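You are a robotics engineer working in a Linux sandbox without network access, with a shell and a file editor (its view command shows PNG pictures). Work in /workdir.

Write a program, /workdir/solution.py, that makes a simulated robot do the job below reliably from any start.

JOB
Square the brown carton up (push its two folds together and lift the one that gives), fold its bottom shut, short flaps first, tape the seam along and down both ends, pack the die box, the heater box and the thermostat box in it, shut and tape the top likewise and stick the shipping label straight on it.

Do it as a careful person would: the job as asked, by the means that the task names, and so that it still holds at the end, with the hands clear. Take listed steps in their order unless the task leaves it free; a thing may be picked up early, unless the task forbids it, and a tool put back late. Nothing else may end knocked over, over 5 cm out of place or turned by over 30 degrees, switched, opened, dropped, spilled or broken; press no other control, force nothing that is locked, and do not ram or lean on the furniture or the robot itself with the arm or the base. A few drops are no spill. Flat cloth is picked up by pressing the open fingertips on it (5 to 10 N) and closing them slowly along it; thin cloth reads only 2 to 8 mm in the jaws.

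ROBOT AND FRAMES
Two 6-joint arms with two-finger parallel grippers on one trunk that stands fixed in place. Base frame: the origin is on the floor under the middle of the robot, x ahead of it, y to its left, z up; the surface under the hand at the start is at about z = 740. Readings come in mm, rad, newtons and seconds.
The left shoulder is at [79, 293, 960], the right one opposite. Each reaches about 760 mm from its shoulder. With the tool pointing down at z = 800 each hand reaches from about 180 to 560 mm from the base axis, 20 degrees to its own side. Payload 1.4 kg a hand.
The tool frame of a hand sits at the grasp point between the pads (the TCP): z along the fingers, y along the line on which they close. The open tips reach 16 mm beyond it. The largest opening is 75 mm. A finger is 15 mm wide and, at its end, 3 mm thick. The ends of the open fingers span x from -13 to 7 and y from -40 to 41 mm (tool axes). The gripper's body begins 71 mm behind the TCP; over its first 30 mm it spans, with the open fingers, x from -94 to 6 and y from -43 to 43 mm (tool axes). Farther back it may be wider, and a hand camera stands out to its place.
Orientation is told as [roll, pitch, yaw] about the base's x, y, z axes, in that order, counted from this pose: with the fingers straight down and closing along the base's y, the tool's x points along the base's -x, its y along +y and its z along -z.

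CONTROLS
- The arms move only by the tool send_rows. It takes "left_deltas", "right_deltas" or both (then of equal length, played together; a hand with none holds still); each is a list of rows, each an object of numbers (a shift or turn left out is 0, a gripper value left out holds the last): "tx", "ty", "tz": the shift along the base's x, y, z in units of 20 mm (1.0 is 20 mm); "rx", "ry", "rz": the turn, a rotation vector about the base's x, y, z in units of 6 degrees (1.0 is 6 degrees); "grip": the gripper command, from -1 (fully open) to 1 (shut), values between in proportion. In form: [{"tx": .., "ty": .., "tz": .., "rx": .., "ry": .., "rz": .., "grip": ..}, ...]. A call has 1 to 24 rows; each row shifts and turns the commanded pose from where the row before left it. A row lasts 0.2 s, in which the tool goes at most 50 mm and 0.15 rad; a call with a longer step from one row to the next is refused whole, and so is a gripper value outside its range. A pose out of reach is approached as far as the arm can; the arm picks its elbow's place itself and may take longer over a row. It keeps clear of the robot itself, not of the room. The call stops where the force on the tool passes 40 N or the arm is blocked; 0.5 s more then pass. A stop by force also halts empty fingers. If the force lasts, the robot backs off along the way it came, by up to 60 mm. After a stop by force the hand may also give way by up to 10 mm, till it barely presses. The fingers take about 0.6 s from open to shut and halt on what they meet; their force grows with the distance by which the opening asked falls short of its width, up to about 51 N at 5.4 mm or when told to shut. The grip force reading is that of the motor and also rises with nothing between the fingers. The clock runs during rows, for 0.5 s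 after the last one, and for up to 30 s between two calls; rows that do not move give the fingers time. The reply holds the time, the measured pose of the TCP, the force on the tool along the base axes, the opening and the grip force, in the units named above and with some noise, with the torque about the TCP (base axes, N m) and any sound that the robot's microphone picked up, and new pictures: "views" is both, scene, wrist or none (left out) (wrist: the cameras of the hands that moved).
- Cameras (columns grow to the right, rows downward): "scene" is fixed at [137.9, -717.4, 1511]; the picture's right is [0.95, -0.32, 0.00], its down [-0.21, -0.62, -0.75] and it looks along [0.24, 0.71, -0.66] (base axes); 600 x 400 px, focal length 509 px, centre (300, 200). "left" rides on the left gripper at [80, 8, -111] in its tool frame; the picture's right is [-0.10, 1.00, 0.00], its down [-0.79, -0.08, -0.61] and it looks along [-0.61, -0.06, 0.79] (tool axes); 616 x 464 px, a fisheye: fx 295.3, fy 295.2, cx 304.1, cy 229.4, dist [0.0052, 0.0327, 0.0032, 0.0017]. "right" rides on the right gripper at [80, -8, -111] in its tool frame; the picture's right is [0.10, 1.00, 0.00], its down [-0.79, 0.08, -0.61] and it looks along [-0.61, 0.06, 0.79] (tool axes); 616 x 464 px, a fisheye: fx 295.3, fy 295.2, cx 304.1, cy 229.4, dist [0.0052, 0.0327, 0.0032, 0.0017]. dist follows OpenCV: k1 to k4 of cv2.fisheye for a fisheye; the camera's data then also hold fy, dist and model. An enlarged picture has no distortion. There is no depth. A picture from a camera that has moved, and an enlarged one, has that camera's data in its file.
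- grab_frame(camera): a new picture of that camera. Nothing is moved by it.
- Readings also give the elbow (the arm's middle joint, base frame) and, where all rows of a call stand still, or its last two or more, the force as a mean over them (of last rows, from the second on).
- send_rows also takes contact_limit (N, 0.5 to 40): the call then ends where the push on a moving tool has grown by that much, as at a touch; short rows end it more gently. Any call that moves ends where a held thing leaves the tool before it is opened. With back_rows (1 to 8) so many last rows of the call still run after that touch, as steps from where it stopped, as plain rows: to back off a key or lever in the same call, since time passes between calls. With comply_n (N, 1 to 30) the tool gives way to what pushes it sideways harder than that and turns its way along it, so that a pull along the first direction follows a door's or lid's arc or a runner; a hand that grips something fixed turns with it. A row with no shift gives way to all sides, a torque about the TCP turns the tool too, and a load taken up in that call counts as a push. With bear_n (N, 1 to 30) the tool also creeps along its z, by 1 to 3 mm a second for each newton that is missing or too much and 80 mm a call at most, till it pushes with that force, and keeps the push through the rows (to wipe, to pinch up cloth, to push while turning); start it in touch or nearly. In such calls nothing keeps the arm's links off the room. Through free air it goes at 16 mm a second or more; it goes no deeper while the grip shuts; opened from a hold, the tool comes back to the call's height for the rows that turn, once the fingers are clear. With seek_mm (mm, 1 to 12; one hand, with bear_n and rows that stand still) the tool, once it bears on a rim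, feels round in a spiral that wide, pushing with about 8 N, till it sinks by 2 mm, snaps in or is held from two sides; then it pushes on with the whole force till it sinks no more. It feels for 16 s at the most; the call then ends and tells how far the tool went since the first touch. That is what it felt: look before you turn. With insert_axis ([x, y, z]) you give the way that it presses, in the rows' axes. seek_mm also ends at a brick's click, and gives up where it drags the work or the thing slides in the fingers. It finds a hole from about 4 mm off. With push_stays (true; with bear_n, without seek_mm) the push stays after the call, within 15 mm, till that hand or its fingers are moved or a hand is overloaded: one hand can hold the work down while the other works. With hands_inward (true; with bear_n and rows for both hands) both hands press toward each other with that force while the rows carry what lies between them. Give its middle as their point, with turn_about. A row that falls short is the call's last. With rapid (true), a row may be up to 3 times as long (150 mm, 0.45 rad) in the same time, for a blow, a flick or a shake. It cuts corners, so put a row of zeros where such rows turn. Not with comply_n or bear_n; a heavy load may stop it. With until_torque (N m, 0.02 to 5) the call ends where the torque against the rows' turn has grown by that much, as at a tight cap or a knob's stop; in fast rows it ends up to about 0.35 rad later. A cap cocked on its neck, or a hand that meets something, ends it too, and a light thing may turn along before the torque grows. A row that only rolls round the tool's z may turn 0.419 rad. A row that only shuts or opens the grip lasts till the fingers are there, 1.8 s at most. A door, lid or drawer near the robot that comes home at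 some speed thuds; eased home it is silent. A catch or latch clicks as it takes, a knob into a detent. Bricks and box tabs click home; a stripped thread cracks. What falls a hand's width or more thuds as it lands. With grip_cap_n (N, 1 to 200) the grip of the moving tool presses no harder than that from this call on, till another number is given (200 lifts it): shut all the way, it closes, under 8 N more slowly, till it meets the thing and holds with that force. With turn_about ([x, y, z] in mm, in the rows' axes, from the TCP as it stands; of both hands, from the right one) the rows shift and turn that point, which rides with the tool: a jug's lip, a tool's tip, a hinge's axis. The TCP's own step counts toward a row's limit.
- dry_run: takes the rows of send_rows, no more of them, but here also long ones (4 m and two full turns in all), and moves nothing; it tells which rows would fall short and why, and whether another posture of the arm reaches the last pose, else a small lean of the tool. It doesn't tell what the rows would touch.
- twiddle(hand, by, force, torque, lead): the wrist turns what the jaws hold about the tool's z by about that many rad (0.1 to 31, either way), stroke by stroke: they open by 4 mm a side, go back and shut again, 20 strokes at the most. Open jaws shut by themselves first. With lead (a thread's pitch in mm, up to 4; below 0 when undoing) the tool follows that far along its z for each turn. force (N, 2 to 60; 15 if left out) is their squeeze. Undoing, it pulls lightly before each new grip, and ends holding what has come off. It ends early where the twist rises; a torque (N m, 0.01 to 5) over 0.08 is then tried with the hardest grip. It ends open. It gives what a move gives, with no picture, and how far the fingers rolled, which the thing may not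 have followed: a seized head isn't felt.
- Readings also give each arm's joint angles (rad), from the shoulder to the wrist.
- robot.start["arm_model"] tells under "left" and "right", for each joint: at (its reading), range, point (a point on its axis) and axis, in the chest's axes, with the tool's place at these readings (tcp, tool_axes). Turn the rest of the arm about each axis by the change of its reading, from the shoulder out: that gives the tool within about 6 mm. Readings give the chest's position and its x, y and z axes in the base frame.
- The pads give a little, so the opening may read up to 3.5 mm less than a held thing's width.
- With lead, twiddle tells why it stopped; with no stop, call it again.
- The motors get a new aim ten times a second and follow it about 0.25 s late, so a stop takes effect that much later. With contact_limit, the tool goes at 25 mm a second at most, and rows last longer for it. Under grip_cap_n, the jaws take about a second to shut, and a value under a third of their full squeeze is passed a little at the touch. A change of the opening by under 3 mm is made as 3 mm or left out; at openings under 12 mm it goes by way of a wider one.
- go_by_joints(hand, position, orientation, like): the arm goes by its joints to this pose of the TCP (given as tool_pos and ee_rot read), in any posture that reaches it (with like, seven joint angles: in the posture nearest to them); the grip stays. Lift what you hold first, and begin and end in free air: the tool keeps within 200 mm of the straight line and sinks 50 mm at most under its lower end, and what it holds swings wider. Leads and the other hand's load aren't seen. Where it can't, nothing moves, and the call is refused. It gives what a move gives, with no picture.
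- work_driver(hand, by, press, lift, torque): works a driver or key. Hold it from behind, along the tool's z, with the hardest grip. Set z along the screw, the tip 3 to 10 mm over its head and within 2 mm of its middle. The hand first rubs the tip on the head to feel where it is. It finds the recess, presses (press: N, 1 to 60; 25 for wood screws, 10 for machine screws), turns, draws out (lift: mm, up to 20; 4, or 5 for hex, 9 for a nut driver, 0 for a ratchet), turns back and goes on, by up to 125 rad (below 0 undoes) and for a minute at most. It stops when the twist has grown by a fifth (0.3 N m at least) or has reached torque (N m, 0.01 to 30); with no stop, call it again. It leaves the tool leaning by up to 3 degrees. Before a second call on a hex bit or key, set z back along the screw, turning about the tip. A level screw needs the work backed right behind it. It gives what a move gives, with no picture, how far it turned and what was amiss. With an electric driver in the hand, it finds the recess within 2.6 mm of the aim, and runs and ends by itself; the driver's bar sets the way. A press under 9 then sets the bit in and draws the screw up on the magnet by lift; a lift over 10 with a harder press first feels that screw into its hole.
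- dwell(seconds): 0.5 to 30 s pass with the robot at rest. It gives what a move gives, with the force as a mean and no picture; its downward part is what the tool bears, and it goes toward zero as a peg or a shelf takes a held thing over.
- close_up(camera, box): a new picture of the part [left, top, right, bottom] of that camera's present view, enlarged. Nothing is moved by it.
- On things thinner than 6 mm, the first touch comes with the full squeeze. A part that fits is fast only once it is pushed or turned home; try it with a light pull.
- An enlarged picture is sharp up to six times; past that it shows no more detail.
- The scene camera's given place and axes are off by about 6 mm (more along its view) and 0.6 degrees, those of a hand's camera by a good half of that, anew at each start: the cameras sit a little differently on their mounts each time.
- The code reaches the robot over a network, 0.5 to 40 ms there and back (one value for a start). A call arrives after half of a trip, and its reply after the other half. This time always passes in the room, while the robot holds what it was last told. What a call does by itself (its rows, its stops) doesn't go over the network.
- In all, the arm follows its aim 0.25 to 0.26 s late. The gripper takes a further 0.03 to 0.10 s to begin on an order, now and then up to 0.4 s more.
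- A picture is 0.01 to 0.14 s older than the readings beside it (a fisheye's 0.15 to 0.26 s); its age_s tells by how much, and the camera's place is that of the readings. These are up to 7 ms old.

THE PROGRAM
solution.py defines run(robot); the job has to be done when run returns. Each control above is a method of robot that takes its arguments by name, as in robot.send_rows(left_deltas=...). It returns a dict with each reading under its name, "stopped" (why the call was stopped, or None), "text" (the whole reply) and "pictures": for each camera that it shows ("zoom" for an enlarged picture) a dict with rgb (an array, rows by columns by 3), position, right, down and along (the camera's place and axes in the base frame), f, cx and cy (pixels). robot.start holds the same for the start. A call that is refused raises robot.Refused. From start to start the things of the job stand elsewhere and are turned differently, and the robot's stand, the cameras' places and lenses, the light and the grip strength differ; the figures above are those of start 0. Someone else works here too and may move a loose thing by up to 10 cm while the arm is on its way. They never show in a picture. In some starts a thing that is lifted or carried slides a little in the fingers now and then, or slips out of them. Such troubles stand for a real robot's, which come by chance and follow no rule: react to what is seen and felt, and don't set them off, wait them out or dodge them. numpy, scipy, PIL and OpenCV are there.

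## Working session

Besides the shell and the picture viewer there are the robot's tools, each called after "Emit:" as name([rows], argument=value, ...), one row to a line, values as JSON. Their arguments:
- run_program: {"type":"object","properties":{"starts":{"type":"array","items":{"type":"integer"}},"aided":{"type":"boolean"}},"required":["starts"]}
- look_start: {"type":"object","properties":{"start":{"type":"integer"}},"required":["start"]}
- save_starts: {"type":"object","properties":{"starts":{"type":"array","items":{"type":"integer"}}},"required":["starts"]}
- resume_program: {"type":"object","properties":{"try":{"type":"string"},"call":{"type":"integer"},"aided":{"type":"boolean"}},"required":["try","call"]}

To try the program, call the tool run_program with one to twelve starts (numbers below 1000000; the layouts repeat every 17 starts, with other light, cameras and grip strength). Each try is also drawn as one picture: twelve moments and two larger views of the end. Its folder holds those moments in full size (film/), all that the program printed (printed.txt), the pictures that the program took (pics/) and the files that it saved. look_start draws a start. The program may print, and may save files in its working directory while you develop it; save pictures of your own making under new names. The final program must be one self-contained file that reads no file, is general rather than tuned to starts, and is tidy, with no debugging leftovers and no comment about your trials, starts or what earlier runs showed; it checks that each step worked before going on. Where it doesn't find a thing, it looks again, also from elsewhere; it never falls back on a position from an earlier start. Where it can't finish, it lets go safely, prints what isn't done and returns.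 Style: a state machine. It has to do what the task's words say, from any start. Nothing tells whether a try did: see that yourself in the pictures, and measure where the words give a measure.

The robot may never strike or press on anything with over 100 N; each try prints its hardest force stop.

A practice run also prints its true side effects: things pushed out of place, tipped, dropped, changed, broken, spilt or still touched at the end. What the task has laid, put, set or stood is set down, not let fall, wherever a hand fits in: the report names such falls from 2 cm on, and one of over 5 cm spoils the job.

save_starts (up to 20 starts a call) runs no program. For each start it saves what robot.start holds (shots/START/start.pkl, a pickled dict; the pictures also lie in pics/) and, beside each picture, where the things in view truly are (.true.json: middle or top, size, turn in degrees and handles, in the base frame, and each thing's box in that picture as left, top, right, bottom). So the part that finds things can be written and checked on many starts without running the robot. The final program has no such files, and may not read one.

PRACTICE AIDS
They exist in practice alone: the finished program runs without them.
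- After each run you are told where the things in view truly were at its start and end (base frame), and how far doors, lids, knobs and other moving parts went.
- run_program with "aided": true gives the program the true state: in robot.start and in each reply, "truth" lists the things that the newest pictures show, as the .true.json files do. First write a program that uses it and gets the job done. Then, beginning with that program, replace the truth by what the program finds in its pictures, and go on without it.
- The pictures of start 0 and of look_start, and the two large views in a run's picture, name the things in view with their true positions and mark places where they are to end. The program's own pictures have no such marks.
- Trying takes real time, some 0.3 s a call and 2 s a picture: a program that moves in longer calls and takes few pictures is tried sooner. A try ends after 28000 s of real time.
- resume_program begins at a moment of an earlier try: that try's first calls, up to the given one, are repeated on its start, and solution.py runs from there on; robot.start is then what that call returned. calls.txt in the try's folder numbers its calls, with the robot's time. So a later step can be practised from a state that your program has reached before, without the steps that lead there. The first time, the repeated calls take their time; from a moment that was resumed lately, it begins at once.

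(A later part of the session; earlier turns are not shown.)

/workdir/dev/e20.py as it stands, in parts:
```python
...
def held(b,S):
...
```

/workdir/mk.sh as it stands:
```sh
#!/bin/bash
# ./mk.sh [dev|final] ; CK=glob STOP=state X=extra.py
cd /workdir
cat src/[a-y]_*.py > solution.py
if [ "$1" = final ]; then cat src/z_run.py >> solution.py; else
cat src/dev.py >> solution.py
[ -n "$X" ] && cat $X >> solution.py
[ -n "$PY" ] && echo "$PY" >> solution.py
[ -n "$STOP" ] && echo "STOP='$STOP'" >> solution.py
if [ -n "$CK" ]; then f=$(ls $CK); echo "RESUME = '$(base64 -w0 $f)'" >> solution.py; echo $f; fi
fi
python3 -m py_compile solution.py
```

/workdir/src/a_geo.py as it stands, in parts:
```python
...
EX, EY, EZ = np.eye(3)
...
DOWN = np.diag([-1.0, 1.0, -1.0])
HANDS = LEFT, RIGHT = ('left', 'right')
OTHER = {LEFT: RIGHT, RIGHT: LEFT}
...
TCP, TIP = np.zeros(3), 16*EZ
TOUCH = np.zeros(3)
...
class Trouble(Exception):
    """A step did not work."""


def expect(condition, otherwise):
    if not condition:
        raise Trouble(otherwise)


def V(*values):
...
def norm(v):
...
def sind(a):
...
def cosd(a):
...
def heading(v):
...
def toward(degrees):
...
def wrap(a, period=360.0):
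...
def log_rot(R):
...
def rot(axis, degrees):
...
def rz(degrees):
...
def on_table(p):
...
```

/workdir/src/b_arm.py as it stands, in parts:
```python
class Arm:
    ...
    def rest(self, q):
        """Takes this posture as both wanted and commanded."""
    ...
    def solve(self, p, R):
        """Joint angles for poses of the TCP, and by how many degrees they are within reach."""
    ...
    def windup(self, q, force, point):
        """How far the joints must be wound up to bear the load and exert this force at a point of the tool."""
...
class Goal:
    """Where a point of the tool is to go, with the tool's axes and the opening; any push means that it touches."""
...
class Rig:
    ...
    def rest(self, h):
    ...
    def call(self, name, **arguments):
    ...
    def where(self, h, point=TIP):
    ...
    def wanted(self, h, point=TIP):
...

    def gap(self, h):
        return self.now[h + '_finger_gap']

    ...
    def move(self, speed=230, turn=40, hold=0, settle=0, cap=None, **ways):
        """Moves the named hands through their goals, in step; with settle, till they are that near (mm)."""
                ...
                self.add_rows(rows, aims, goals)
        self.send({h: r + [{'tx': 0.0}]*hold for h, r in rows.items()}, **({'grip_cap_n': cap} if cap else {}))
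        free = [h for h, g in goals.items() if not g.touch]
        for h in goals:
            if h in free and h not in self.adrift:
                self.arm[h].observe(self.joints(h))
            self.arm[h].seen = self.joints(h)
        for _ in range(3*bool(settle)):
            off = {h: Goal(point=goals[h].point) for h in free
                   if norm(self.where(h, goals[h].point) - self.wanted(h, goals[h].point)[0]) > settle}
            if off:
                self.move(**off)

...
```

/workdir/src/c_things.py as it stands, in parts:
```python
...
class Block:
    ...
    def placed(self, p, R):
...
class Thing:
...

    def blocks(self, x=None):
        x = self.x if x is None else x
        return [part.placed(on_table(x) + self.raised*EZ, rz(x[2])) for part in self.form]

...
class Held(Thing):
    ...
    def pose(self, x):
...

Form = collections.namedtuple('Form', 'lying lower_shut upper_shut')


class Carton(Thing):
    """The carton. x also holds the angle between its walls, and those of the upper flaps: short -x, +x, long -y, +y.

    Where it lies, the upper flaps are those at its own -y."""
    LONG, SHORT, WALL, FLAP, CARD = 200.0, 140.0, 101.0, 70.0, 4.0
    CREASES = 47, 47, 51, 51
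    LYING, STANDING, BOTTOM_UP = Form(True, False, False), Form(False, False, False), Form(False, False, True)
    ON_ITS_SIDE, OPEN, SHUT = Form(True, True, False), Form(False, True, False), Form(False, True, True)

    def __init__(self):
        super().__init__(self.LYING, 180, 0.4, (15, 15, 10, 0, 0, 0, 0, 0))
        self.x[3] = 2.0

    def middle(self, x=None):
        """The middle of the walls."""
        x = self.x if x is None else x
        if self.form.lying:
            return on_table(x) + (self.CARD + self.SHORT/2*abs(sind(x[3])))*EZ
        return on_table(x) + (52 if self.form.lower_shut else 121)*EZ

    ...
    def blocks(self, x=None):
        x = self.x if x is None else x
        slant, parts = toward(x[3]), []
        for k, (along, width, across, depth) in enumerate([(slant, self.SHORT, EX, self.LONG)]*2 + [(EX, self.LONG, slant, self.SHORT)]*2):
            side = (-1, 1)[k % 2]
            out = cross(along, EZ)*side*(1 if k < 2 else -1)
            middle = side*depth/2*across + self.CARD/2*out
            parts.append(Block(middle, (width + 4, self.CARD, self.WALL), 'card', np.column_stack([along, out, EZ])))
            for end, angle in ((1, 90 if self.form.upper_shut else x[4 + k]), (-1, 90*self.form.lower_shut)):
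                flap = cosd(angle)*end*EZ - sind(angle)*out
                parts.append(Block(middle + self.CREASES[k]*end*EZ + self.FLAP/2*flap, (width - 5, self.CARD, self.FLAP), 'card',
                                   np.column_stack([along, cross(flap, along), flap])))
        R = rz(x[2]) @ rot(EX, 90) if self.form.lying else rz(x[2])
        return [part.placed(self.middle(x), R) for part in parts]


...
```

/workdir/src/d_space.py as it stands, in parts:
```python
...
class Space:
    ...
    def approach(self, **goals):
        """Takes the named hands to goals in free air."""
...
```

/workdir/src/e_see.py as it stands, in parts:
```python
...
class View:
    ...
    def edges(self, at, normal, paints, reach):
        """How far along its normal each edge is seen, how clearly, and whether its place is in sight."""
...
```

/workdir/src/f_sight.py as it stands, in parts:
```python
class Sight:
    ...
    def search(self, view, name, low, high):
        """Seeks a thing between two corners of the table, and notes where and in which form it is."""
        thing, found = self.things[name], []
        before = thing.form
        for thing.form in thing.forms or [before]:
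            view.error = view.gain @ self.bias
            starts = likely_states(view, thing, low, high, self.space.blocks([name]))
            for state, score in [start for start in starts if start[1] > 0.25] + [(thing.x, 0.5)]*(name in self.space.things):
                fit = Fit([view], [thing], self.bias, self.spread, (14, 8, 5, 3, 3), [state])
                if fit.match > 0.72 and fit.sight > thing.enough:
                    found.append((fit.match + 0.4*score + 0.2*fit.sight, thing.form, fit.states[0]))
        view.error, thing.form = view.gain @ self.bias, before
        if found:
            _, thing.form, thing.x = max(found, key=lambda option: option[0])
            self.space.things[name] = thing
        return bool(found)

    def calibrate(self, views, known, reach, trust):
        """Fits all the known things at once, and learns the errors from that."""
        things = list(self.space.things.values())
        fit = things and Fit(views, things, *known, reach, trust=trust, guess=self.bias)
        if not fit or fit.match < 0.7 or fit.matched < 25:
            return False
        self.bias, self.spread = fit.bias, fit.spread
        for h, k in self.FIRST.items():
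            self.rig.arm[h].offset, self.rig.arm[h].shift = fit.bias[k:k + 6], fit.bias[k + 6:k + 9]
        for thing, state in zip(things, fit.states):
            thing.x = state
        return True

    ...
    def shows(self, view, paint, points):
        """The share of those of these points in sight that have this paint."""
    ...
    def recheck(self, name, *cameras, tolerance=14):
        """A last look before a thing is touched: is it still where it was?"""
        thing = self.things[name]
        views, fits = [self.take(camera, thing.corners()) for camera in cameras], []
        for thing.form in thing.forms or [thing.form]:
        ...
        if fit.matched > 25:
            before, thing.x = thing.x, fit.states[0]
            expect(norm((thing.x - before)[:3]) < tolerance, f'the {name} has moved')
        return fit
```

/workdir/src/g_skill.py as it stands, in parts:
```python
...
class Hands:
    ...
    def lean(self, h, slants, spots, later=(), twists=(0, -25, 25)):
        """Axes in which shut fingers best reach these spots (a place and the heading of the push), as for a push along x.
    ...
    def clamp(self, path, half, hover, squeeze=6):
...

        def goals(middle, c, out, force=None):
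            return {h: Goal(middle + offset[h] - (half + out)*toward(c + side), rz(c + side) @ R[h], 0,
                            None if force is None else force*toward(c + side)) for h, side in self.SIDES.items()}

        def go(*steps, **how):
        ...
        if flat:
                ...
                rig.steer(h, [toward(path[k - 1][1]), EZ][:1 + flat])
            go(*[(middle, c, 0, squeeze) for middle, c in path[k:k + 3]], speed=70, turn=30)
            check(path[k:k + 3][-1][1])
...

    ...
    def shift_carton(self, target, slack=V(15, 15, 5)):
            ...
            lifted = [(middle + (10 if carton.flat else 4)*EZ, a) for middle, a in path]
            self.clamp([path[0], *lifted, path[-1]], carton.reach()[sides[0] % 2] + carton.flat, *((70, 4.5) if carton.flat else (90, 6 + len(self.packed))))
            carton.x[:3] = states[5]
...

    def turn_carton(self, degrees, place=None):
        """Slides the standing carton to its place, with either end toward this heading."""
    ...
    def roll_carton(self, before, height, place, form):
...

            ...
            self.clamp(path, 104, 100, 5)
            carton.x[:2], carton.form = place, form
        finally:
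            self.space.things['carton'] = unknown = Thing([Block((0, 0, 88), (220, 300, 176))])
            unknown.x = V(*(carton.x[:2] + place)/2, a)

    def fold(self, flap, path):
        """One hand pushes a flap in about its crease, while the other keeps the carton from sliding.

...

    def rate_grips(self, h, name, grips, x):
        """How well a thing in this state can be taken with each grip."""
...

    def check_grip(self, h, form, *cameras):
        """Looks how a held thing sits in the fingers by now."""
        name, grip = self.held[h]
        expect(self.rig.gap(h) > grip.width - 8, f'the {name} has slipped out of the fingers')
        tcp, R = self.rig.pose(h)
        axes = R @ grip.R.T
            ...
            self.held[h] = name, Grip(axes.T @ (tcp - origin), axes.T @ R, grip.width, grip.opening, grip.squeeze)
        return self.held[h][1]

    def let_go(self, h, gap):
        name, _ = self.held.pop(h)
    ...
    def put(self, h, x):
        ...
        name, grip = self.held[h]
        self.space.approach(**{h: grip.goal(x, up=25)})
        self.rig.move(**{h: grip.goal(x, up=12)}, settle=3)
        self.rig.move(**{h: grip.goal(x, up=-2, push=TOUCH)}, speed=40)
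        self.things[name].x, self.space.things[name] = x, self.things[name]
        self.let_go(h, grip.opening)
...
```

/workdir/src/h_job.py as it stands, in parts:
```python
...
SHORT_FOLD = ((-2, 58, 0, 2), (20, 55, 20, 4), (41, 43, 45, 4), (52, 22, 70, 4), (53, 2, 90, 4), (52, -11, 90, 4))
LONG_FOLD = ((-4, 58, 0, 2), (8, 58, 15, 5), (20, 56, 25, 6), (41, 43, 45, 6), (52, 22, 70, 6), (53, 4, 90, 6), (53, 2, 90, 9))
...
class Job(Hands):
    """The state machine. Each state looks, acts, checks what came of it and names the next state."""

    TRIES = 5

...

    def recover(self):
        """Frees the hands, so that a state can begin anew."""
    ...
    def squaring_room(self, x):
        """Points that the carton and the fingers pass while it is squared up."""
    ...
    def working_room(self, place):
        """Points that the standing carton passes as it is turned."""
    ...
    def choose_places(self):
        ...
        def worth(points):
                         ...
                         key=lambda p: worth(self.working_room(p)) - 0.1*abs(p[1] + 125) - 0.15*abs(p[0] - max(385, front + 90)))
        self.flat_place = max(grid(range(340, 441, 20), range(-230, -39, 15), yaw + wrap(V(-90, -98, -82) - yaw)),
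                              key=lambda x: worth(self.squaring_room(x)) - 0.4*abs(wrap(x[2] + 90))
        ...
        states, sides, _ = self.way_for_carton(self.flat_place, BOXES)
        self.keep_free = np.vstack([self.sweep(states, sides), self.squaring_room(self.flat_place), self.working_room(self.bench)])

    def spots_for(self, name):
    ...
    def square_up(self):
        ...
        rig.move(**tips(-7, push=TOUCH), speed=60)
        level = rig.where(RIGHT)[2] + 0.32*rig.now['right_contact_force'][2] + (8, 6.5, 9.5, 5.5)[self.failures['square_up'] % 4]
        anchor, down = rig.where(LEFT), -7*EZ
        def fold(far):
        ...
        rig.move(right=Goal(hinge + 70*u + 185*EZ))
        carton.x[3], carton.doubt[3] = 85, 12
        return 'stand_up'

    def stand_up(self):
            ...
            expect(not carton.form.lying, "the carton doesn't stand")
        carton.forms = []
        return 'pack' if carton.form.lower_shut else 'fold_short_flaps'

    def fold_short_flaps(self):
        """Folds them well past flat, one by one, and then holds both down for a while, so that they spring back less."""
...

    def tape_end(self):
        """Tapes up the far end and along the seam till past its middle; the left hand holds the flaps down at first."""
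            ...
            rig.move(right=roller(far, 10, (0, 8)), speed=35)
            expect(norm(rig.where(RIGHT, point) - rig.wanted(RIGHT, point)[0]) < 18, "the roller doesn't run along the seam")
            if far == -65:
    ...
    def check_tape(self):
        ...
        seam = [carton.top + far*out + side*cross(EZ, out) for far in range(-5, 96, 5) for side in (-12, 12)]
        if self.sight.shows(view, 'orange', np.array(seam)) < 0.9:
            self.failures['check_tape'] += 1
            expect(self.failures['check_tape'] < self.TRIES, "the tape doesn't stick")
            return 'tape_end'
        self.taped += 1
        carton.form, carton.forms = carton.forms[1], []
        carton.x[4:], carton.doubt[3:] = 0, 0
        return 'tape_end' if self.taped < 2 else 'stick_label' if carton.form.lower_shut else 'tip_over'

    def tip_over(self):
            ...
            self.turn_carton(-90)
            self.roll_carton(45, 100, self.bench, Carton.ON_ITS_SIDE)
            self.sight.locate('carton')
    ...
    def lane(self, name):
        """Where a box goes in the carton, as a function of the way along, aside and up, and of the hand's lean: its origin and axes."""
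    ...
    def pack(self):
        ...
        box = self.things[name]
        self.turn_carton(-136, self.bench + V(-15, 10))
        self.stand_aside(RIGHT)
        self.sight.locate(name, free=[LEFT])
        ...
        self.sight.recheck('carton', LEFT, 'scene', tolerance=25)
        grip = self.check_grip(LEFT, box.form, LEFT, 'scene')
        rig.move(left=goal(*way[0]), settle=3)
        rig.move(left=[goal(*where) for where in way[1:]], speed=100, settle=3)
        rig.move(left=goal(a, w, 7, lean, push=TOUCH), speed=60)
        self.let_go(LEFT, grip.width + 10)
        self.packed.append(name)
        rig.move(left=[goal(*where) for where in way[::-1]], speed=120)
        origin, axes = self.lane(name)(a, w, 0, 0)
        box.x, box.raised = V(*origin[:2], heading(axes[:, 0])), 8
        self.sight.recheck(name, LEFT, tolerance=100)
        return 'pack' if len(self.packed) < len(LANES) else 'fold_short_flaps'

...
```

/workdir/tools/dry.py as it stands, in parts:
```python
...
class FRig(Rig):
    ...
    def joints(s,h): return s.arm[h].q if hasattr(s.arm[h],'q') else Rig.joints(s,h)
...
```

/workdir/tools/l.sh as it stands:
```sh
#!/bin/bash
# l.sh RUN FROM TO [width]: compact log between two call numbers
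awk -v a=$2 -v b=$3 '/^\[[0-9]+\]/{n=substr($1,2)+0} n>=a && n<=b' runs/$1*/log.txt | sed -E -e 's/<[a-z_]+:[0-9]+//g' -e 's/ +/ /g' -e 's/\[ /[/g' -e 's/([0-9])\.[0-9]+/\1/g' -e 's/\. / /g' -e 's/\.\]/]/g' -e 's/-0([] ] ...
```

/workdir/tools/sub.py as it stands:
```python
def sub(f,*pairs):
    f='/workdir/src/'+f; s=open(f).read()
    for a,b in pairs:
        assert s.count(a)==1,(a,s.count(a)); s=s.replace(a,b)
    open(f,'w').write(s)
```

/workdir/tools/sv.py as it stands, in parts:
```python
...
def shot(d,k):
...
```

```bash
cd /workdir && cat > /tmp/e.py <<'E'
exec(open('/workdir/tools/sub.py').read())
sub('a_geo.py',('''    """A step did not work."""


def expect(condition, otherwise):
    if not condition:
        raise Trouble(otherwise)
''','''    """A step did not work; where trying it again won't help, remedy names the state that does."""

    def __init__(self, why, remedy=None):
        super().__init__(why)
        self.remedy = remedy


def expect(condition, otherwise, remedy=None):
    if not condition:
        raise Trouble(otherwise, remedy)
'''))
sub('b_arm.py',('''    def gap(self, h):
''','''    def lag(self, h, point=TIP):
        return self.where(h, point) - self.wanted(h, point)[0]

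    def force(self, h):
        return V(*self.now[h + '_contact_force'])

    def gap(self, h):
'''),('''for h in free
                   if norm(self.where(h, goals[h].point) - self.wanted(h, goals[h].point)[0]) > settle}''','''for h in free if norm(self.lag(h, goals[h].point)) > settle}'''))
sub('c_things.py',('''    def blocks(self, x=None):
        x = self.x if x is None else x
        return [part.placed(on_table(x)''','''    def adopt(self, x):
        self.x = x

    def blocks(self, x=None):
        x = self.x if x is None else x
        return [part.placed(on_table(x)'''),
('''Form = collections.namedtuple('Form', 'lying lower_shut upper_shut')
''','''class Form(collections.namedtuple('Form', 'lying lower_shut flaps')):
    """The carton lies or stands, and its lower end is shut or not; flaps are the upper ones' angles: short -x, +x, long -y, +y."""
    OPEN, SHUT = (0,)*4, (90,)*4

    def folded(self, angle, *flaps):
        return self._replace(flaps=tuple(angle if k in flaps else old for k, old in enumerate(self.flaps)))
'''),
('''x also holds the angle between its walls, and those of the upper flaps: short -x, +x, long -y, +y.''','''x also holds the angle between its walls, and how far the upper flaps are off the angles of its form.'''),
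('''    LYING, STANDING, BOTTOM_UP = Form(True, False, False), Form(False, False, False), Form(False, False, True)
    ON_ITS_SIDE, OPEN, SHUT = Form(True, True, False), Form(False, True, False), Form(False, True, True)
''',''),
('super().__init__(self.LYING,','super().__init__(Form(True, False, Form.OPEN),'),
('''    def middle(self, x=None):''','''    def adopt(self, x):
        self.x = x*(np.arange(len(x)) < 4)

    def middle(self, x=None):'''),
('''            for end, angle in ((1, 90 if self.form.upper_shut else x[4 + k]), (-1, 90*self.form.lower_shut)):
''','''            upper = self.form.flaps[k] + x[4 + k]*(0 if self.form.flaps == Form.SHUT else 2 if 30 < self.form.flaps[k] < 70 else 1)
            for end, angle in ((1, upper), (-1, 90*self.form.lower_shut)):
'''))
sub('f_sight.py',('''            _, thing.form, thing.x = max(found, key=lambda option: option[0])
''','''            _, thing.form, state = max(found, key=lambda option: option[0])
            thing.adopt(state)
'''),('            thing.x = state\n','            thing.adopt(state)\n'),
('''            before, thing.x = thing.x, fit.states[0]
''','''            before = thing.x
            thing.adopt(fit.states[0])
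'''))
s=open('/workdir/src/g_skill.py').read()
a=s.index('    def fold(self, flap, path):'); b=s.index('    def rate_grips(')
sub('g_skill.py',(s[a:b],'''    def fold(self, flap, path, rest, remedy=None):
        """One hand pushes a flap in about its crease, while the other keeps the carton from sliding; it springs back to rest.

        The path gives the fingertips' way inward and upward from the crease, and the slope and strength of their push."""
        rig, carton = self.rig, self.carton
        crease, inward = carton.crease(flap)
        h, a = (LEFT if inward[1] < 0 else RIGHT), heading(inward)
        across = (carton.LONG, carton.SHORT)[flap > 1] + carton.CARD

        def spot(d, z):
            return crease + d*inward + z*EZ
        before, carton.form = carton.form, carton.form.folded(120, flap)
        try:
            pusher = rz(a) @ self.lean(h, (22, 30, 14), [(spot(*step[:2]), a) for step in [(-25, 90), *path]])
        finally:
            carton.form = before
        backstop = rz(a + 180) @ self.lean(OTHER[h], (25, 33, 17), [(spot(across + d, z), a + 180) for d, z in ((25, 90), (4, -16))])

        def go(*steps, **how):
            rig.move(**{h: [Goal(spot(d, z), pusher, 0, push) for (d, z, push), _ in steps],
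                        OTHER[h]: [Goal(spot(across + d, z), backstop, 0, push) for _, (d, z, push) in steps]}, **how)
        self.space.approach(**{h: Goal(spot(-25, 90), pusher, 0), OTHER[h]: Goal(spot(across + 25, 90), backstop, 0)})
        self.sight.recheck('carton', *HANDS)
        crease = carton.crease(flap)[0]
        go(((-22, 57, None), (20, -16, None)), settle=3)
        carton.forms = [before.folded(angle, flap) for angle in (0, rest)]
        steps = [((d, z, force*(cosd(slope)*inward - sind(slope)*EZ)), (4, -16, -0.7*force*cosd(slope)*inward)) for d, z, slope, force in path]
        go(((-12, 57, TOUCH), (4, -16, TOUCH)), *steps[:-3], speed=60)
        expect((rig.lag(OTHER[h]) - rig.lag(h)) @ inward < 17, "the flap doesn't give", remedy)
        go(*steps[-3:], speed=60, hold=10*(flap > 1))
        expect(norm(rig.lag(h)) < 20, "the flap doesn't go down", remedy)
        go(((50, 22, TOUCH), (10, -16, TOUCH)), ((35, 55, TOUCH), (25, -10, TOUCH)), speed=80)
        go(((25, 90, None), (25, 90, None)))
        carton.form, carton.forms = carton.forms[1], []

'''),
('''    def check_grip(self, h, form, *cameras):
        """Looks how a held thing sits in the fingers by now."""
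        name, grip = self.held[h]
        expect(self.rig.gap(h) > grip.width - 8, f'the {name} has slipped out of the fingers')
''','''    def feel_grip(self, h):
        name, grip = self.held[h]
        expect(self.rig.gap(h) > grip.width - 8, f'the {name} has slipped out of the fingers')
        return name, grip

    def check_grip(self, h, form, *cameras):
        """Looks how a held thing sits in the fingers by now."""
        name, grip = self.feel_grip(h)
'''),
('''        return self.held[h][1]

    def let_go(''','''
    def lower(self, h, goals):
        """Takes what a hand holds down through these goals, till it bears on something; returns how far above the last it is."""
        rig = self.rig
        free = rig.force(h)[2]
        for goal in goals:
            rig.move(**{h: goal}, speed=50)
            if rig.lag(h, TCP)[2] > 5 or rig.force(h)[2] - free > 9:
                rig.move(**{h: Goal(rig.where(h, TCP), push=TOUCH, point=TCP)})
                break
        self.feel_grip(h)
        return (rig.where(h, TCP) - goals[-1].at)[2]

    def let_go('''),
('''grip.goal(x, up=25)})
        self.rig.move(**{h: grip.goal(x, up=12)}, settle=3)
        self.rig.move(**{h: grip.goal(x, up=-2, push=TOUCH)}, speed=40)
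''','''grip.goal(x, up=28)})
        self.rig.move(**{h: grip.goal(x, up=20)}, settle=3)
        self.lower(h, [grip.goal(x, up=up, push=TOUCH) for up in (8, -2)])
'''),
('''            carton.x[:2], carton.form = place, form
        finally:
''','''            carton.x[:2], carton.form = place, form
        finally:
            carton.x[3], carton.doubt[3] = 90 if form.lower_shut else carton.x[3], 3 if form.lower_shut else 12
'''))
s=open('/workdir/src/h_job.py').read()
a=s.index('    def fold_short_flaps(self):'); b=s.index('    def tape_end(self):')
sub('h_job.py',(s[a:b],'''    def fold_short_flap(self):
        self.turn_carton(-90)
        self.fold(self.folded, SHORT_FOLD, 55)
        self.folded += 1
        return 'fold_short_flap' if self.folded < 2 else 'crease_short_flaps'

    def crease_short_flaps(self):
        """Holds both well past flat for a while. Then they stay down, and the long flaps don't catch on their edges."""
        rig, carton = self.rig, self.carton
        self.turn_carton(-90)
        creases = {LEFT if inward[1] < 0 else RIGHT: (crease, inward) for crease, inward in map(carton.crease, (0, 1))}
        axes = {h: rz(heading(inward)) @ self.lean(h, (16, 22), [(crease + 47*inward + z*EZ, heading(inward)) for z in (70, -45)], twists=(0,))
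                for h, (crease, inward) in creases.items()}

        def both(*steps, **how):
            rig.move(**{h: [Goal(crease + d*inward + z*EZ, axes[h], 0, force and -force*EZ) for d, z, force in steps]
                        for h, (crease, inward) in creases.items()}, **how)
        self.space.approach(**{h: Goal(crease + 30*inward + 90*EZ, axes[h], 0) for h, (crease, inward) in creases.items()})
        self.sight.recheck('carton', *HANDS)
        both((30, 60, None), settle=3)
        carton.forms = [carton.form, carton.form.folded(85, 0, 1)]
        both((40, 38, 2), (52, 22, 4), (52, 5, 4), (51, -15, 4), (48, -30, 4), (45, -45, 4), speed=70)
        for _ in range(2):
            rig.call('dwell', seconds=25)
        both((52, -10, 3), (52, 20, 1), speed=70)
        both((30, 90, None))
        carton.form, carton.forms = carton.forms[1], []
        return 'fold_long_flap'

    def fold_long_flap(self):
        self.turn_carton(-45)
        self.carton.x[2] = wrap(self.carton.x[2] + 45, 180) - 45
        self.fold(self.folded, LONG_FOLD, 48, 'crease_short_flaps')
        self.folded += 1
        return 'fold_long_flap' if self.folded < 4 else 'tape_end'

'''),
('''        carton.x[3], carton.doubt[3] = 85, 12
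''','''        carton.x[3], carton.doubt[3:] = 85, (12, 3, 3, 3, 3)
'''),
('''        carton.forms = []
        return 'pack' if carton.form.lower_shut else 'fold_short_flaps'
''','''        carton.forms, carton.doubt[3] = [], 4
        self.folded = self.taped = 0
        return 'pack' if carton.form.lower_shut else 'fold_short_flap'
'''),
('''[carton.form._replace(upper_shut=shut) for shut in (False, True)], \'\'''','''[carton.form, carton.form._replace(flaps=Form.SHUT)], \'\''''),
('''norm(rig.where(RIGHT, point) - rig.wanted(RIGHT, point)[0]) < 18''','''norm(rig.lag(RIGHT, point)) < 18'''),
('''        if self.sight.shows(view, 'orange', np.array(seam)) < 0.9:
            self.failures['check_tape'] += 1
            expect(self.failures['check_tape'] < self.TRIES, "the tape doesn't stick")
            return 'tape_end'
''','''        expect(self.sight.shows(view, 'orange', np.array(seam)) > 0.9, "the tape isn't on the seam", 'tape_end')
'''),
('''        carton.x[4:], carton.doubt[3:] = 0, 0
''',''),
('Carton.ON_ITS_SIDE','Form(True, True, Form.OPEN)'),
('''        self.turn_carton(-136, self.bench + V(-15, 10))
''','''        self.turn_carton(-137, self.packing_place)
'''),
('''        grip = self.check_grip(LEFT, box.form, LEFT, 'scene')
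''','''        self.feel_grip(LEFT)
'''),
('''        rig.move(left=goal(a, w, 7, lean, push=TOUCH), speed=60)
''','''        expect(self.lower(LEFT, [goal(a, w, up, lean, push=TOUCH) for up in (28, 16, 6)]) < 17, f"the {name} doesn't go down")
'''),
('''        origin, axes = self.lane(name)(a, w, 0, 0)
        box.x, box.raised = V(*origin[:2], heading(axes[:, 0])), 8
        self.sight.recheck(name, LEFT, tolerance=100)
''',''),
("else 'fold_short_flaps'\n\n    def stick","else 'fold_short_flap'\n\n    def stick"),
('''        self.flat_place = max(''','''        self.packing_place = max(((self.rig.arm[LEFT].base + 490*toward(a))[:2] for a in np.arange(-54, -46, 1.5)),
                                 key=lambda p: worth(self.working_room(p)) - 0.15*abs(p[0] - max(370, front + 70)))
        self.flat_place = max('''),
('''self.squaring_room(self.flat_place), self.working_room(self.bench)])''','''self.squaring_room(self.flat_place),
                                    self.working_room(self.bench), self.working_room(self.packing_place)])'''),
("self.failures['square_up'] % 4","(self.tries - 1) % 4"),
("rig.now['right_contact_force'][2]","rig.force(RIGHT)[2]"),
)
s=open('/workdir/src/h_job.py').read()
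a=s.index('    TRIES = 5'); b=s.index('    def recover(self):')
sub('h_job.py',(s[a:b],'''    TRIES = 7

    def __init__(self, rig):
        super().__init__(rig)
        self.visits, self.troubled = collections.Counter(), False
        self.folded = self.taped = 0

    def step(self, state):
        if self.troubled:
            self.recover()
        return getattr(self, state)()

    def run(self, state='survey'):
        while state != 'done':
            stage = state, self.carton.form.lower_shut, self.folded, self.taped, len(self.packed)
            self.tries = self.visits[stage] = self.visits[stage] + 1
            if self.tries > self.TRIES:
                return
            try:
                state = self.step(state)
            except Trouble as why:
                print(f"{state.replace('_', ' ')}: {why}")
                state, self.troubled = why.remedy or state, True

'''))
E
python3 /tmp/e.py && sed -i 's/^    def adopt(self, x):\n        self.x = x$//' src/c_things.py && cat > /tmp/x1.py <<'E'
def patch(job):
    c=job.carton; c.form=Form(False,True,(84,80,0,0)); c.forms=[]; c.x[3]=92; c.x[4:]=0; c.doubt[3:]=4,3,3,3,3
    job.visits=collections.Counter(); job.folded=2; job.taped=0
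    Job.fold_long_flaps=lambda s:'crease_short_flaps'
E
CK=runs/069_start7/ck_0552* X=/tmp/x1.py PY="MAXT=2; SNAP=('stick_label',)" ./mk.sh
```

```text
runs/069_start7/ck_0552_fold_long_flaps.pkl
```

Emit:
resume_program(try="069_start7", call=552, aided=true)

```text
start 7: the program ran to its end; ended at 1026 s after 44 calls; force stops 1, the hardest at 40 N; side effects: sc carton right is still touched; sc carton left is still touched; picture: runs/070_start7/film.png
truly, at the start (base frame, mm): brown carton middle [395.0, -84.0, 742.0], turned -103.0 degrees; die box middle [309.0, 111.0, 760.0], turned -2.0 degrees; brown carton inside top [351.0, -74.0, 813.0], turned -103.0 degrees; heater box middle [246.0, 216.0, 758.0], turned -96.0 degrees; thermostat box middle [367.0, 236.0, 759.0], turned -125.0 degrees; shipping label middle [493.0, 194.0, 815.0], turned -114.0 degrees; label feeder middle [517.0, 184.0, 777.0], turned -114.0 degrees; brown carton left bottom flap middle [321.0, -36.0, 748.0], turned to 0.0 degrees (shut 90.0, open 0.0); brown carton front bottom flap middle [310.0, -65.0, 742.0], turned to 0.0 degrees (shut 90.0, open 0.0); brown carton left wall middle [401.0, -55.0, 748.0], turned to 2.0 degrees (shut 90.0, open 0.0); brown carton back bottom flap middle [280.0, -201.0, 751.0], turned to 0.0 degrees (shut 90.0, open 0.0); brown carton back wall middle [364.0, -220.0, 751.0], turned to 178.0 degrees (shut 90.0, open 0.0); brown carton left top flap middle [482.0, -73.0, 748.0], turned to 0.0 degrees (shut 90.0, open 0.0); brown carton front top flap middle [479.0, -103.0, 742.0], turned to 0.0 degrees (shut 90.0, open 0.0); brown carton back top flap middle [448.0, -239.0, 751.0], turned to 0.0 degrees (shut 90.0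, open 0.0); leaflet middle [675.0, -159.0, 873.0], turned -77.0 degrees
truly, at the end (base frame, mm): brown carton middle [346.0, -173.0, 792.0], turned 134.0 degrees; die box middle [367.0, -113.0, 767.0], turned -48.0 degrees; brown carton inside top [397.0, -123.0, 748.0], turned 134.0 degrees; heater box middle [414.0, -67.0, 770.0], turned 134.0 degrees; thermostat box middle [427.0, -177.0, 766.0], turned 132.0 degrees; shipping label middle [493.0, 195.0, 815.0], turned -115.0 degrees; brown carton left wall middle [468.0, -195.0, 792.0], turned to 88.7 degrees (shut 90.0, open 0.0); brown carton right wall middle [325.0, -49.0, 792.0], turned to 88.7 degrees (shut 90.0, open 0.0); brown carton right top flap middle [350.0, -74.0, 847.0], turned to 77.9 degrees (shut 90.0, open 0.0); brown carton left top flap middle [442.0, -170.0, 843.0], turned to 83.7 degrees (shut 90.0, open 0.0); brown carton left bottom flap middle [442.0, -170.0, 745.0], turned to 89.7 degrees (shut 90.0, open 0.0); brown carton front bottom flap middle [371.0, -148.0, 742.0], turned to 90.0 degrees (shut 90.0, open 0.0); brown carton back wall middle [446.0, -71.0, 792.0], turned to 91.3 degrees (shut 90.0, open 0.0); brown carton front top flap middle [349.0, -170.0, 879.0], turned to 6.9 degrees (shut 90.0, open 0.0); brown carton back bottom flap middle [421.0, -96.0, 742.0], turned to 90.0 degrees (shut 90.0, open 0.0); brown carton back top flap middle [447.0, -70.0, 879.0], turned to -0.6 degrees (shut 90.0, open 0.0)
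truly, parts that move: brown carton left bottom flap turns from 90 (shut) to 0 (open) degrees: 0 at the start, 0 to 90 on the way, 89.7 at the end; brown carton front bottom flap turns from 90 (shut) to 0 (open) degrees: 0 at the start, 0 to 90.3 on the way, 90 at the end; brown carton left wall turns from 90 (shut) to 0 (open) degrees: 2 at the start, 2 to 88.7 on the way, 88.7 at the end; brown carton back bottom flap turns from 90 (shut) to 0 (open) degrees: 0 at the start, 0 to 90.3 on the way, 90 at the end; brown carton back wall turns from 90 (shut) to 0 (open) degrees: 178 at the start, 91.3 to 178 on the way, 91.3 at the end; brown carton left top flap turns from 90 (shut) to 0 (open) degrees: 0 at the start, 0 to 138.5 on the way, 83.7 at the end; brown carton front top flap turns from 90 (shut) to 0 (open) degrees: 0 at the start, -1.5 to 20.1 on the way, 6.9 at the end; brown carton back top flap turns from 90 (shut) to 0 (open) degrees: 0 at the start, -6.1 to 1.8 on the way, -0.6 at the end
fold long flap: the flap doesn't give
crease short flaps: the left and right hand was stopped: stopped in row 8 (left hand): the arm was blocked (hand on something outside); the commanded pose is now the measured one
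calls 596 t 1026
```

```bash
cd /workdir && tools/l.sh 070 552 600 170 | grep -v "peek\|make_way"
```

```text
[554] pic#1 scene C[313,-121,792]y89t90 fb=90 kb=90 lb=90 lt=84 lw=88 rt=78
 LOCATE carton x=[383 -122 -91 92 0 0 0 0] err=[-2 -1 0]
[555] t915 crease_short_flaps:1716 | l [382 -50 929] e[-2 0 0] r0 F[0 0 2] g0 | r [379 -195 929] e[-2 -1 0] r1 F[-3 0 -1] g0
[556] pic#2 left C[313,-121,792]y89t90 fb=90 lb=90 lt=84 lw=88 rb=90 rt=78
[557] pic#3 right C[313,-121,792]y89t90 fb=90 lb=90 lt=84 lw=88 rb=90 rt=78
 RECHECK carton x=[382 -120 -92 92 0 0 0 0] err=[-3 1 0] m0 s0 n258
[558] t916 crease_short_flaps:1718 | l [384 -50 899] e[0 0 0 ] r0 F[2 -1 1] g0 | r [380 -194 898] e[0 0 0] r0 F[0 0 2] g0
[559] t920 crease_short_flaps:1720 | l [386 -74 800] e[1 -8 6] r2 F[0 -1 5] g0 | r [374 -175 790] e[-7 3 -4] r1 F[1 1 3] g0
[562] t973 crease_short_flaps:1723 | l [380 -68 851] e[-3 4 -7] r1 F[-1 -1 -2] g0 | r [379 -173 854] e[-2 -1 -4] r1 F[0 -1 -3] g0
[563] t974 crease_short_flaps:1724 | l [384 -49 929] e[0 0 0] r0 F[-1 -1 -2] g0 | r [382 -193 929] e[1 1 0] r1 F[-1 1 -2] g0
=== fold_long_flap call 563 t974
[565] pic#4 scene C[313,-121,792]y89t90 fb=90 kb=90 lb=90 lt=84 lw=88 rt=78
 LOCATE carton x=[383 -122 -91 92 0 0 0 0] err=[-2 -1 0]
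[566] t980 clamp:1230 | l [385 9 901] e[0 0 0] r0 F[0 1 -1] g0 | r [381 -253 901] e[1 0 1] r1 F[2 0 1] g0
[567] pic#5 left C[313,-121,792]y89t90 fb=90 lb=90 lt=84 lw=88 rb=90 rt=78
[568] pic#6 right C[313,-121,792]y89t90 fb=90 lb=90 lt=84 lw=88 rb=90 rt=78
 RECHECK carton x=[380 -124 -92 92 0 0 0 0] err=[-5 -2 0] m0 s0 n271
[570] t982 clamp:1232 | r [382 -247 810] e[2 0 0] r1 F[-2 -1 0] g0
[571] t983 clamp:1232 | l [387 0 810] e[1 -1 0 ] r1 F[0 -1 1] g0
[571] t983 clamp:1232 | l [387 0 810] e[1 -1 0 ] r1 F[0 -1 1] g0 | r [382 -247 811] e[2 0 0] r1 F[-1 -1 0] g0
[572] t985 clamp:1236 | l [385 -20 814] e[0 -1 4] r1 F[2 6 0] g0 | r [379 -224 810] e[-1 2 0] r1 F[-3 -8 -1] g0
[573] t987 clamp:1241 | l [365 -23 816] e[11 1 1] r2 F[1 7 1] g0 | r [406 -222 809] e[-8 0 -4] r2 F[0 -8 -2] g0
[574] t989 clamp:1241 | l [320 -52 816] e[8 0 2] r2 F[-4 9 0] g0 | r [458 -199 812] e[0 0 -2] r1 F[2 -7 -2] g0
[575] t990 clamp:1241 | l [318 -53 816] e[7 -1 5] r2 F[-4 7 2] g0 | r [459 -199 811] e[0 0 0] r1 F[4 -7 0] g0
[576] t992 clamp:1243 | l [296 -39 814] e[-1 -2 1] r0 F[1 -2 -2] g0 | r [478 -210 819] e[5 3 6] r2 F[-3 1 0] g0
[577] t993 clamp:1244 | l [294 -34 902] e[1 0 1] r1 F[-1 0 -2] g0 | r [477 -214 897] e[0 2 -3] r2 F[-1 1 -2] g0
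[578] pic#7 scene C[343,-178,792]y135t90 fb=90 lb=90 lt=84 lw=88 rb=90 rt=78
 LOCATE carton x=[390 -127 -45 91 0 0 0 0] err=[-2 -1 0]
[579] t998 fold:1344 | r [322 -192 942] e[0 4 8] r2 F[1 1 0] g0
[580] t1001 fold:1344 | l [456 -55 934] e[0 1 0] r1 F[-5 2 -1] g0
[581] pic#8 left C[343,-178,792]y135t90 fb=90 kb=90 lt=84 lw=88 rb=90 rt=78
[582] pic#9 right C[343,-178,792]y135t90 fb=90 kb=90 lt=84 lw=88 rb=90 rt=78
 RECHECK carton x=[391 -127 -46 91 0 0 0 0] err=[-1 -1 0] m0 s0 n189
[583] t1003 fold:1347 | l [452 -61 827] e[-1 0 0] r1 F[1 1 1] g0 | r [325 -194 899] e[0 0 -1] r1 F[0 -1 1] g0
[584] t1005 fold:1350 | l [444 -71 820] e[1 0 -7 ] r1 F[5 2 -1] g0 | r [354 -164 879] e[-15 -15 -7] r5 F[-9 -8 8] g0
TROUBLE the flap doesn't give ['fold_long_flap:1731', 'fold:1351', 'expect:29']
=== crease_short_flaps call 584 t1005
[585] t1008 back_off:1445 | l [448 -6 892] e[1 0 -3] r0 F[0 -1 -1] g0 | r [315 -179 972] e[-1 1 1] r0 F[0 0 -2] g0
[587] pic#10 scene C[346,-173,792]y135t90 ft=7 kb=90 lt=84 lw=89 rb=90 rt=78
 LOCATE carton x=[394 -122 -45 91 0 0 0 0] err=[-2 0 0]
[588] t1014 clamp:1230 | l [304 -33 906] e[1 -3 6 ] r1 F[1 -2 0] g0
[589] t1018 clamp:1230 | r [485 -217 900] e[-1 -2 0] r2 F[-4 0 -1] g0
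[590] pic#11 left C[346,-173,792]y135t90 ft=7 lb=90 lt=84 lw=89 rb=90 rt=78
[591] pic#12 right C[346,-173,792]y135t90 ft=7 lb=90 lt=84 lw=89 rb=90 rt=78
 RECHECK carton x=[397 -123 -46 92 0 0 0 0] err=[0 -2 0] m0 s0 n204
[593] t1021 clamp:1232 | l [312 -40 815] e[5 -5 4] r2 F[-1 2 -1] g0 | r [486 -211 811] e[4 0 0] r1 F[-3 0 0] g0
[594] t1022 clamp:1232 | l [304 -32 808] e[-2 1 -1] r1 F[1 -2 -2] g0 | r [482 -210 810] e[0 0 0] r0 F[-1 0 0] g0
[595] t1023 clamp:1232 | l [308 -35 811] e[0 -1 1] r1 F[2 -1 -1] g0
[595] t1023 clamp:1232 | l [308 -35 811] e[0 -1 1] r1 F[2 -1 -1] g0 | r [482 -210 810] e[0 0 0] r0 F[-2 1 0] g0
[596] TEXT ['stopped in row 8 (left hand): the arm was blocked (hand on something outside); the commanded pose is now the measured one']
[596] t1026 clamp:1236 | l [321 -48 809] e[0 0 0] r0 F[-1 2 0] g0 | r [466 -197 801] e[0 0 0] r0 F[1 -1 -1] g0
TROUBLE the left and right hand was stopped: stopped in row 8 (left hand): the arm was blocked (hand on something outside); the commanded pose is now the measured one ['c
=== crease_short_flaps call 596 t1026
```

```bash
cd /workdir && grep -h -o "lb=[0-9]* lw=[0-9]* rb=[0-9]*" runs/06[0-8]*/log.txt /dev/null | sort | uniq -c | sort -rn | head -5; for d in runs/06[0-8]*; do echo $d $(grep -A3 -m1 "=== fold_long" $d/log.txt | grep -o "lb=.*" | head -1); done; ls runs/070_start7/film runs/070_start7/pics; cat > /tmp/t.py <<'E'
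exec(open('/workdir/tools/sv.py').read())
job,v=shot('runs/070_start7',11)
for h in HANDS:
    p,R=job.rig.pose(h); print(h,p.round(),R.round(2).T.tolist(),np.degrees(job.rig.joints(h)).round())
E
python3 /tmp/t.py; python3 tools/mont.py /tmp/m.png 3 520 $(ls runs/070_start7/film/* | tail -3)
```

```text
    155 lb=90 lw=88 rb=90
     25 lb=88 lw=88 rb=88
      4 lb=84 lw=88 rb=84
      3 lb=87 lw=89 rb=86
      3 lb=84 lw=87 rb=84
runs/060_start1
runs/060_start3
runs/060_start4
runs/060_start5
runs/061_start11
runs/061_start3
runs/061_start4
runs/061_start7
runs/062_start3
runs/063_start11
runs/063_start3
runs/063_start4
runs/063_start7
runs/064_start11
runs/064_start7 lb=84 lw=87 rb=84
runs/065_start7
runs/066_start7
runs/067_start7
runs/068_start7
runs/070_start7/film:
00_287s.png
01_319s.png
02_355s.png
03_421s.png
04_468s.png
05_520s.png
06_579s.png
07_646s.png
08_721s.png
09_844s.png
10_971s.png
11_1026s.png

runs/070_start7/pics:
609_zoom.json
609_zoom.png
611_left.json
611_left.png
612_right.json
612_right.png
621_zoom.json
621_zoom.png
623_left.json
623_left.png
624_right.json
624_right.png
634_zoom.json
634_zoom.png
637_left.json
637_left.png
638_right.json
638_right.png
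643_zoom.json
643_zoom.png
646_left.json
646_left.png
647_right.json
647_right.png
left [297. -28. 920.] [[-0.7, -0.7, -0.17], [-0.53, 0.66, -0.54], [0.49, -0.28, -0.83]] [ 53.   4. 122.  21. 103.  91.]
right [ 482. -228.  911.] [[-0.54, -0.54, -0.65], [-0.83, 0.46, 0.31], [0.13, 0.71, -0.69]] [ -3.  34.  81.  57.  45. -53.]grep: runs/060_start1/log.txt: No such file or directory
grep: runs/060_start3/log.txt: No such file or directory
grep: runs/060_start4/log.txt: No such file or directory
grep: runs/060_start5/log.txt: No such file or directory
grep: runs/062_start3/log.txt: No such file or directory
grep: runs/065_start7/log.txt: No such file or directory
```

View /workdir/runs/070_start7/film.png

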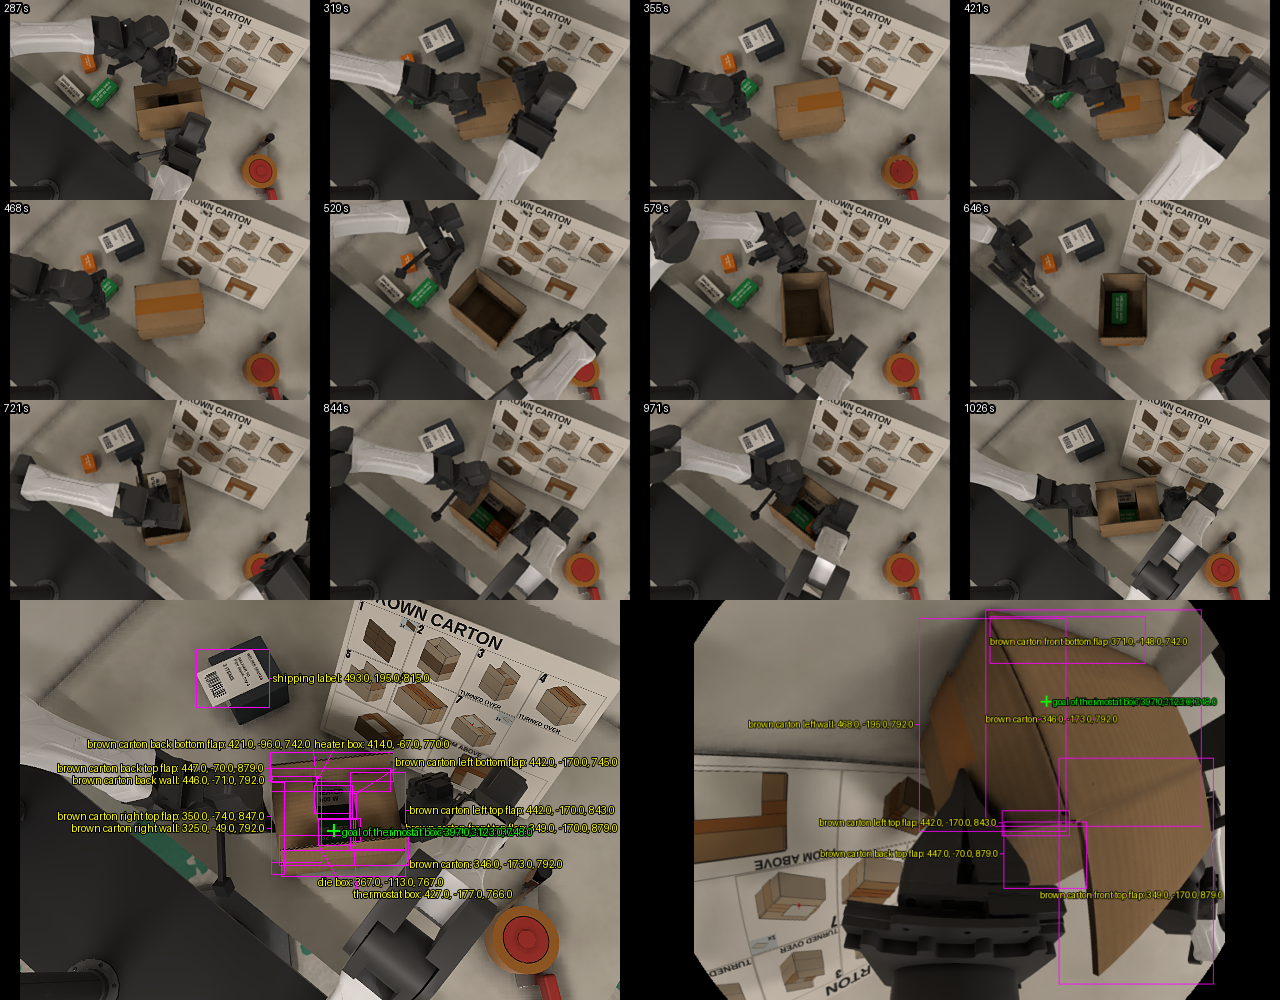

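```bash
cd /workdir && grep -n "^596\b\|^572\b\|^596\." runs/070_start7/calls.txt | cut -c1-1500; tail -2 runs/070_start7/calls.txt | cut -c1-400; grep -h -o "stopped in row[^;]*;" runs/*/log.txt runs/*/printed.txt | sed 's/row [0-9]*//' | sort | uniq -c | sort -rn | head; cat > /tmp/t.py <<'E'
exec(open('/workdir/tools/sv.py').read())
for k,c in ((5,-92),(11,-46)):
  job,v=shot('runs/070_start7',k)
  for h,side in (('left',0),('right',180)):
    arm=job.rig.arm[h]; p,R=arm.pose(arm.q); q=arm.solve(p-90*EZ+20*toward(c+side),R)[0]
    w=arm.windup(q,9*toward(c+side),TIP); p0,R0=arm.pose(q); p1,R1=arm.pose(q+w)
    print(k,h,(p1-p0).round(),norm(p1-p0).__round__(),np.degrees(norm(log_rot(R1@R0.T))).round(1),np.degrees(w).round(1))
E
python3 /tmp/t.py
```

```text
572:572 985.4 s send_rows
596:596 1025.6 s send_rows
595 1022.9 s send_rows
596 1025.6 s send_rows
     18 stopped in  (left hand): the arm was blocked (forearm on something outside);
      6 stopped in  (left hand): the arm was blocked (hand on something outside);
      3 stopped in  (left hand): the force on the tool passed its limit at 40 N (the readings are from after the stop);
      2 stopped in  (right hand): the force on the tool passed its limit at 40 N (the readings are from after the stop);
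      1 stopped in  (right hand): the arm was blocked;
      1 stopped in  (left hand): the force on the tool passed its limit at 42 N (the readings are from after the stop);
      1 stopped in  (left hand): the arm was blocked;
5 left [  0. -40.  27.] 48 9.9 [ 2.2 -0.5 -1.2 -5.9 -6.1  1.9]
5 right [-5. 36. 12.] 38 9.9 [ 2.  -0.1 -0.2 -1.  -8.8  2.1]
11 left [ 40. -42.  54.] 80 15.7 [ -0.4  -1.   -2.6 -11.5   1.3   1.9]
11 right [-48.  31.   4.] 57 13.6 [ 2.4  0.7  1.6  8.2 -6.2  2. ]
```

```bash
cd /workdir && cat > /tmp/t.py <<'E'
exec(open('/workdir/tools/sv.py').read())
job,v=shot('runs/070_start7',5)
def t(h,at,R,F):
    arm=job.rig.nominal[h]; q=arm.solve(at-R@TIP,R)[0]; w=arm.windup(q,F,TIP); p0,R0=arm.pose(q); p1,R1=arm.pose(q+w)
    print(h,(p1-p0).round(),round(norm(p1-p0)),np.degrees(norm(log_rot(R1@R0.T))).round(1),np.degrees(w).round(1))
t('right',V(385,-300,748),rot(EX,25)@DOWN,V(0,16,0)); t('left',V(385,40,740),rot(EX,-28)@DOWN,V(0,-12,-7))
E
python3 /tmp/t.py; grep -B2 "hand on something outside\|arm was blocked;" runs/06*/log.txt | grep -v TROUBLE | cut -c1-260 | head -20
```

```text
right [-16.  64.  24.] 71 16.6 [  3.7   0.5   1.    4.5 -15.1   3.7]
left [ -1. -38.   6.] 38 7.8 [ 2.8  1.1 -0.5 -6.3 -5.3  1.8]
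```

```bash
cd /workdir && cat > /tmp/e.py <<'E'
exec(open('/workdir/tools/sub.py').read())
sub('g_skill.py',('''        def goals(middle, c, out, force=None):
            return {h: Goal(middle + offset[h] - (half + out)*toward(c + side), rz(c + side) @ R[h], 0,
                            None if force is None else force*toward(c + side)) for h, side in self.SIDES.items()}
''','''        def goals(middle, c, out, force=None, lift=0):
            return {h: Goal(middle + offset[h] - (half + out)*toward(c + side), rz(c + side) @ R[h], 0,
                            None if force is None else force*toward(c + side) + lift*EZ) for h, side in self.SIDES.items()}
'''),('(middle, c, 0, squeeze) for middle','(middle, c, 0, squeeze, 0.7*len(self.packed)) for middle'),
('(90, 6 + len(self.packed))','(90, 6)'))
sub('h_job.py',('''        for _ in range(2):
            rig.call('dwell', seconds=25)
''','''        rig.call('dwell', seconds=25)
'''))
E
python3 /tmp/e.py; cat > /tmp/x1.py <<'E'
def patch(job):
    c=job.carton; c.form=Form(False,True,Form.OPEN); c.forms=[]; c.x[3]=92; c.x[4:]=0; c.doubt[3:]=4,3,3,3,3
    job.visits=collections.Counter(); job.folded=0; job.taped=0; job.packing_place=V(372,-80)
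E
CK=runs/069_start7/ck_0389* X=/tmp/x1.py PY="MAXT=2; SNAP=('stick_label',)" ./mk.sh
```

```text
runs/069_start7/ck_0389_pack.pkl
```

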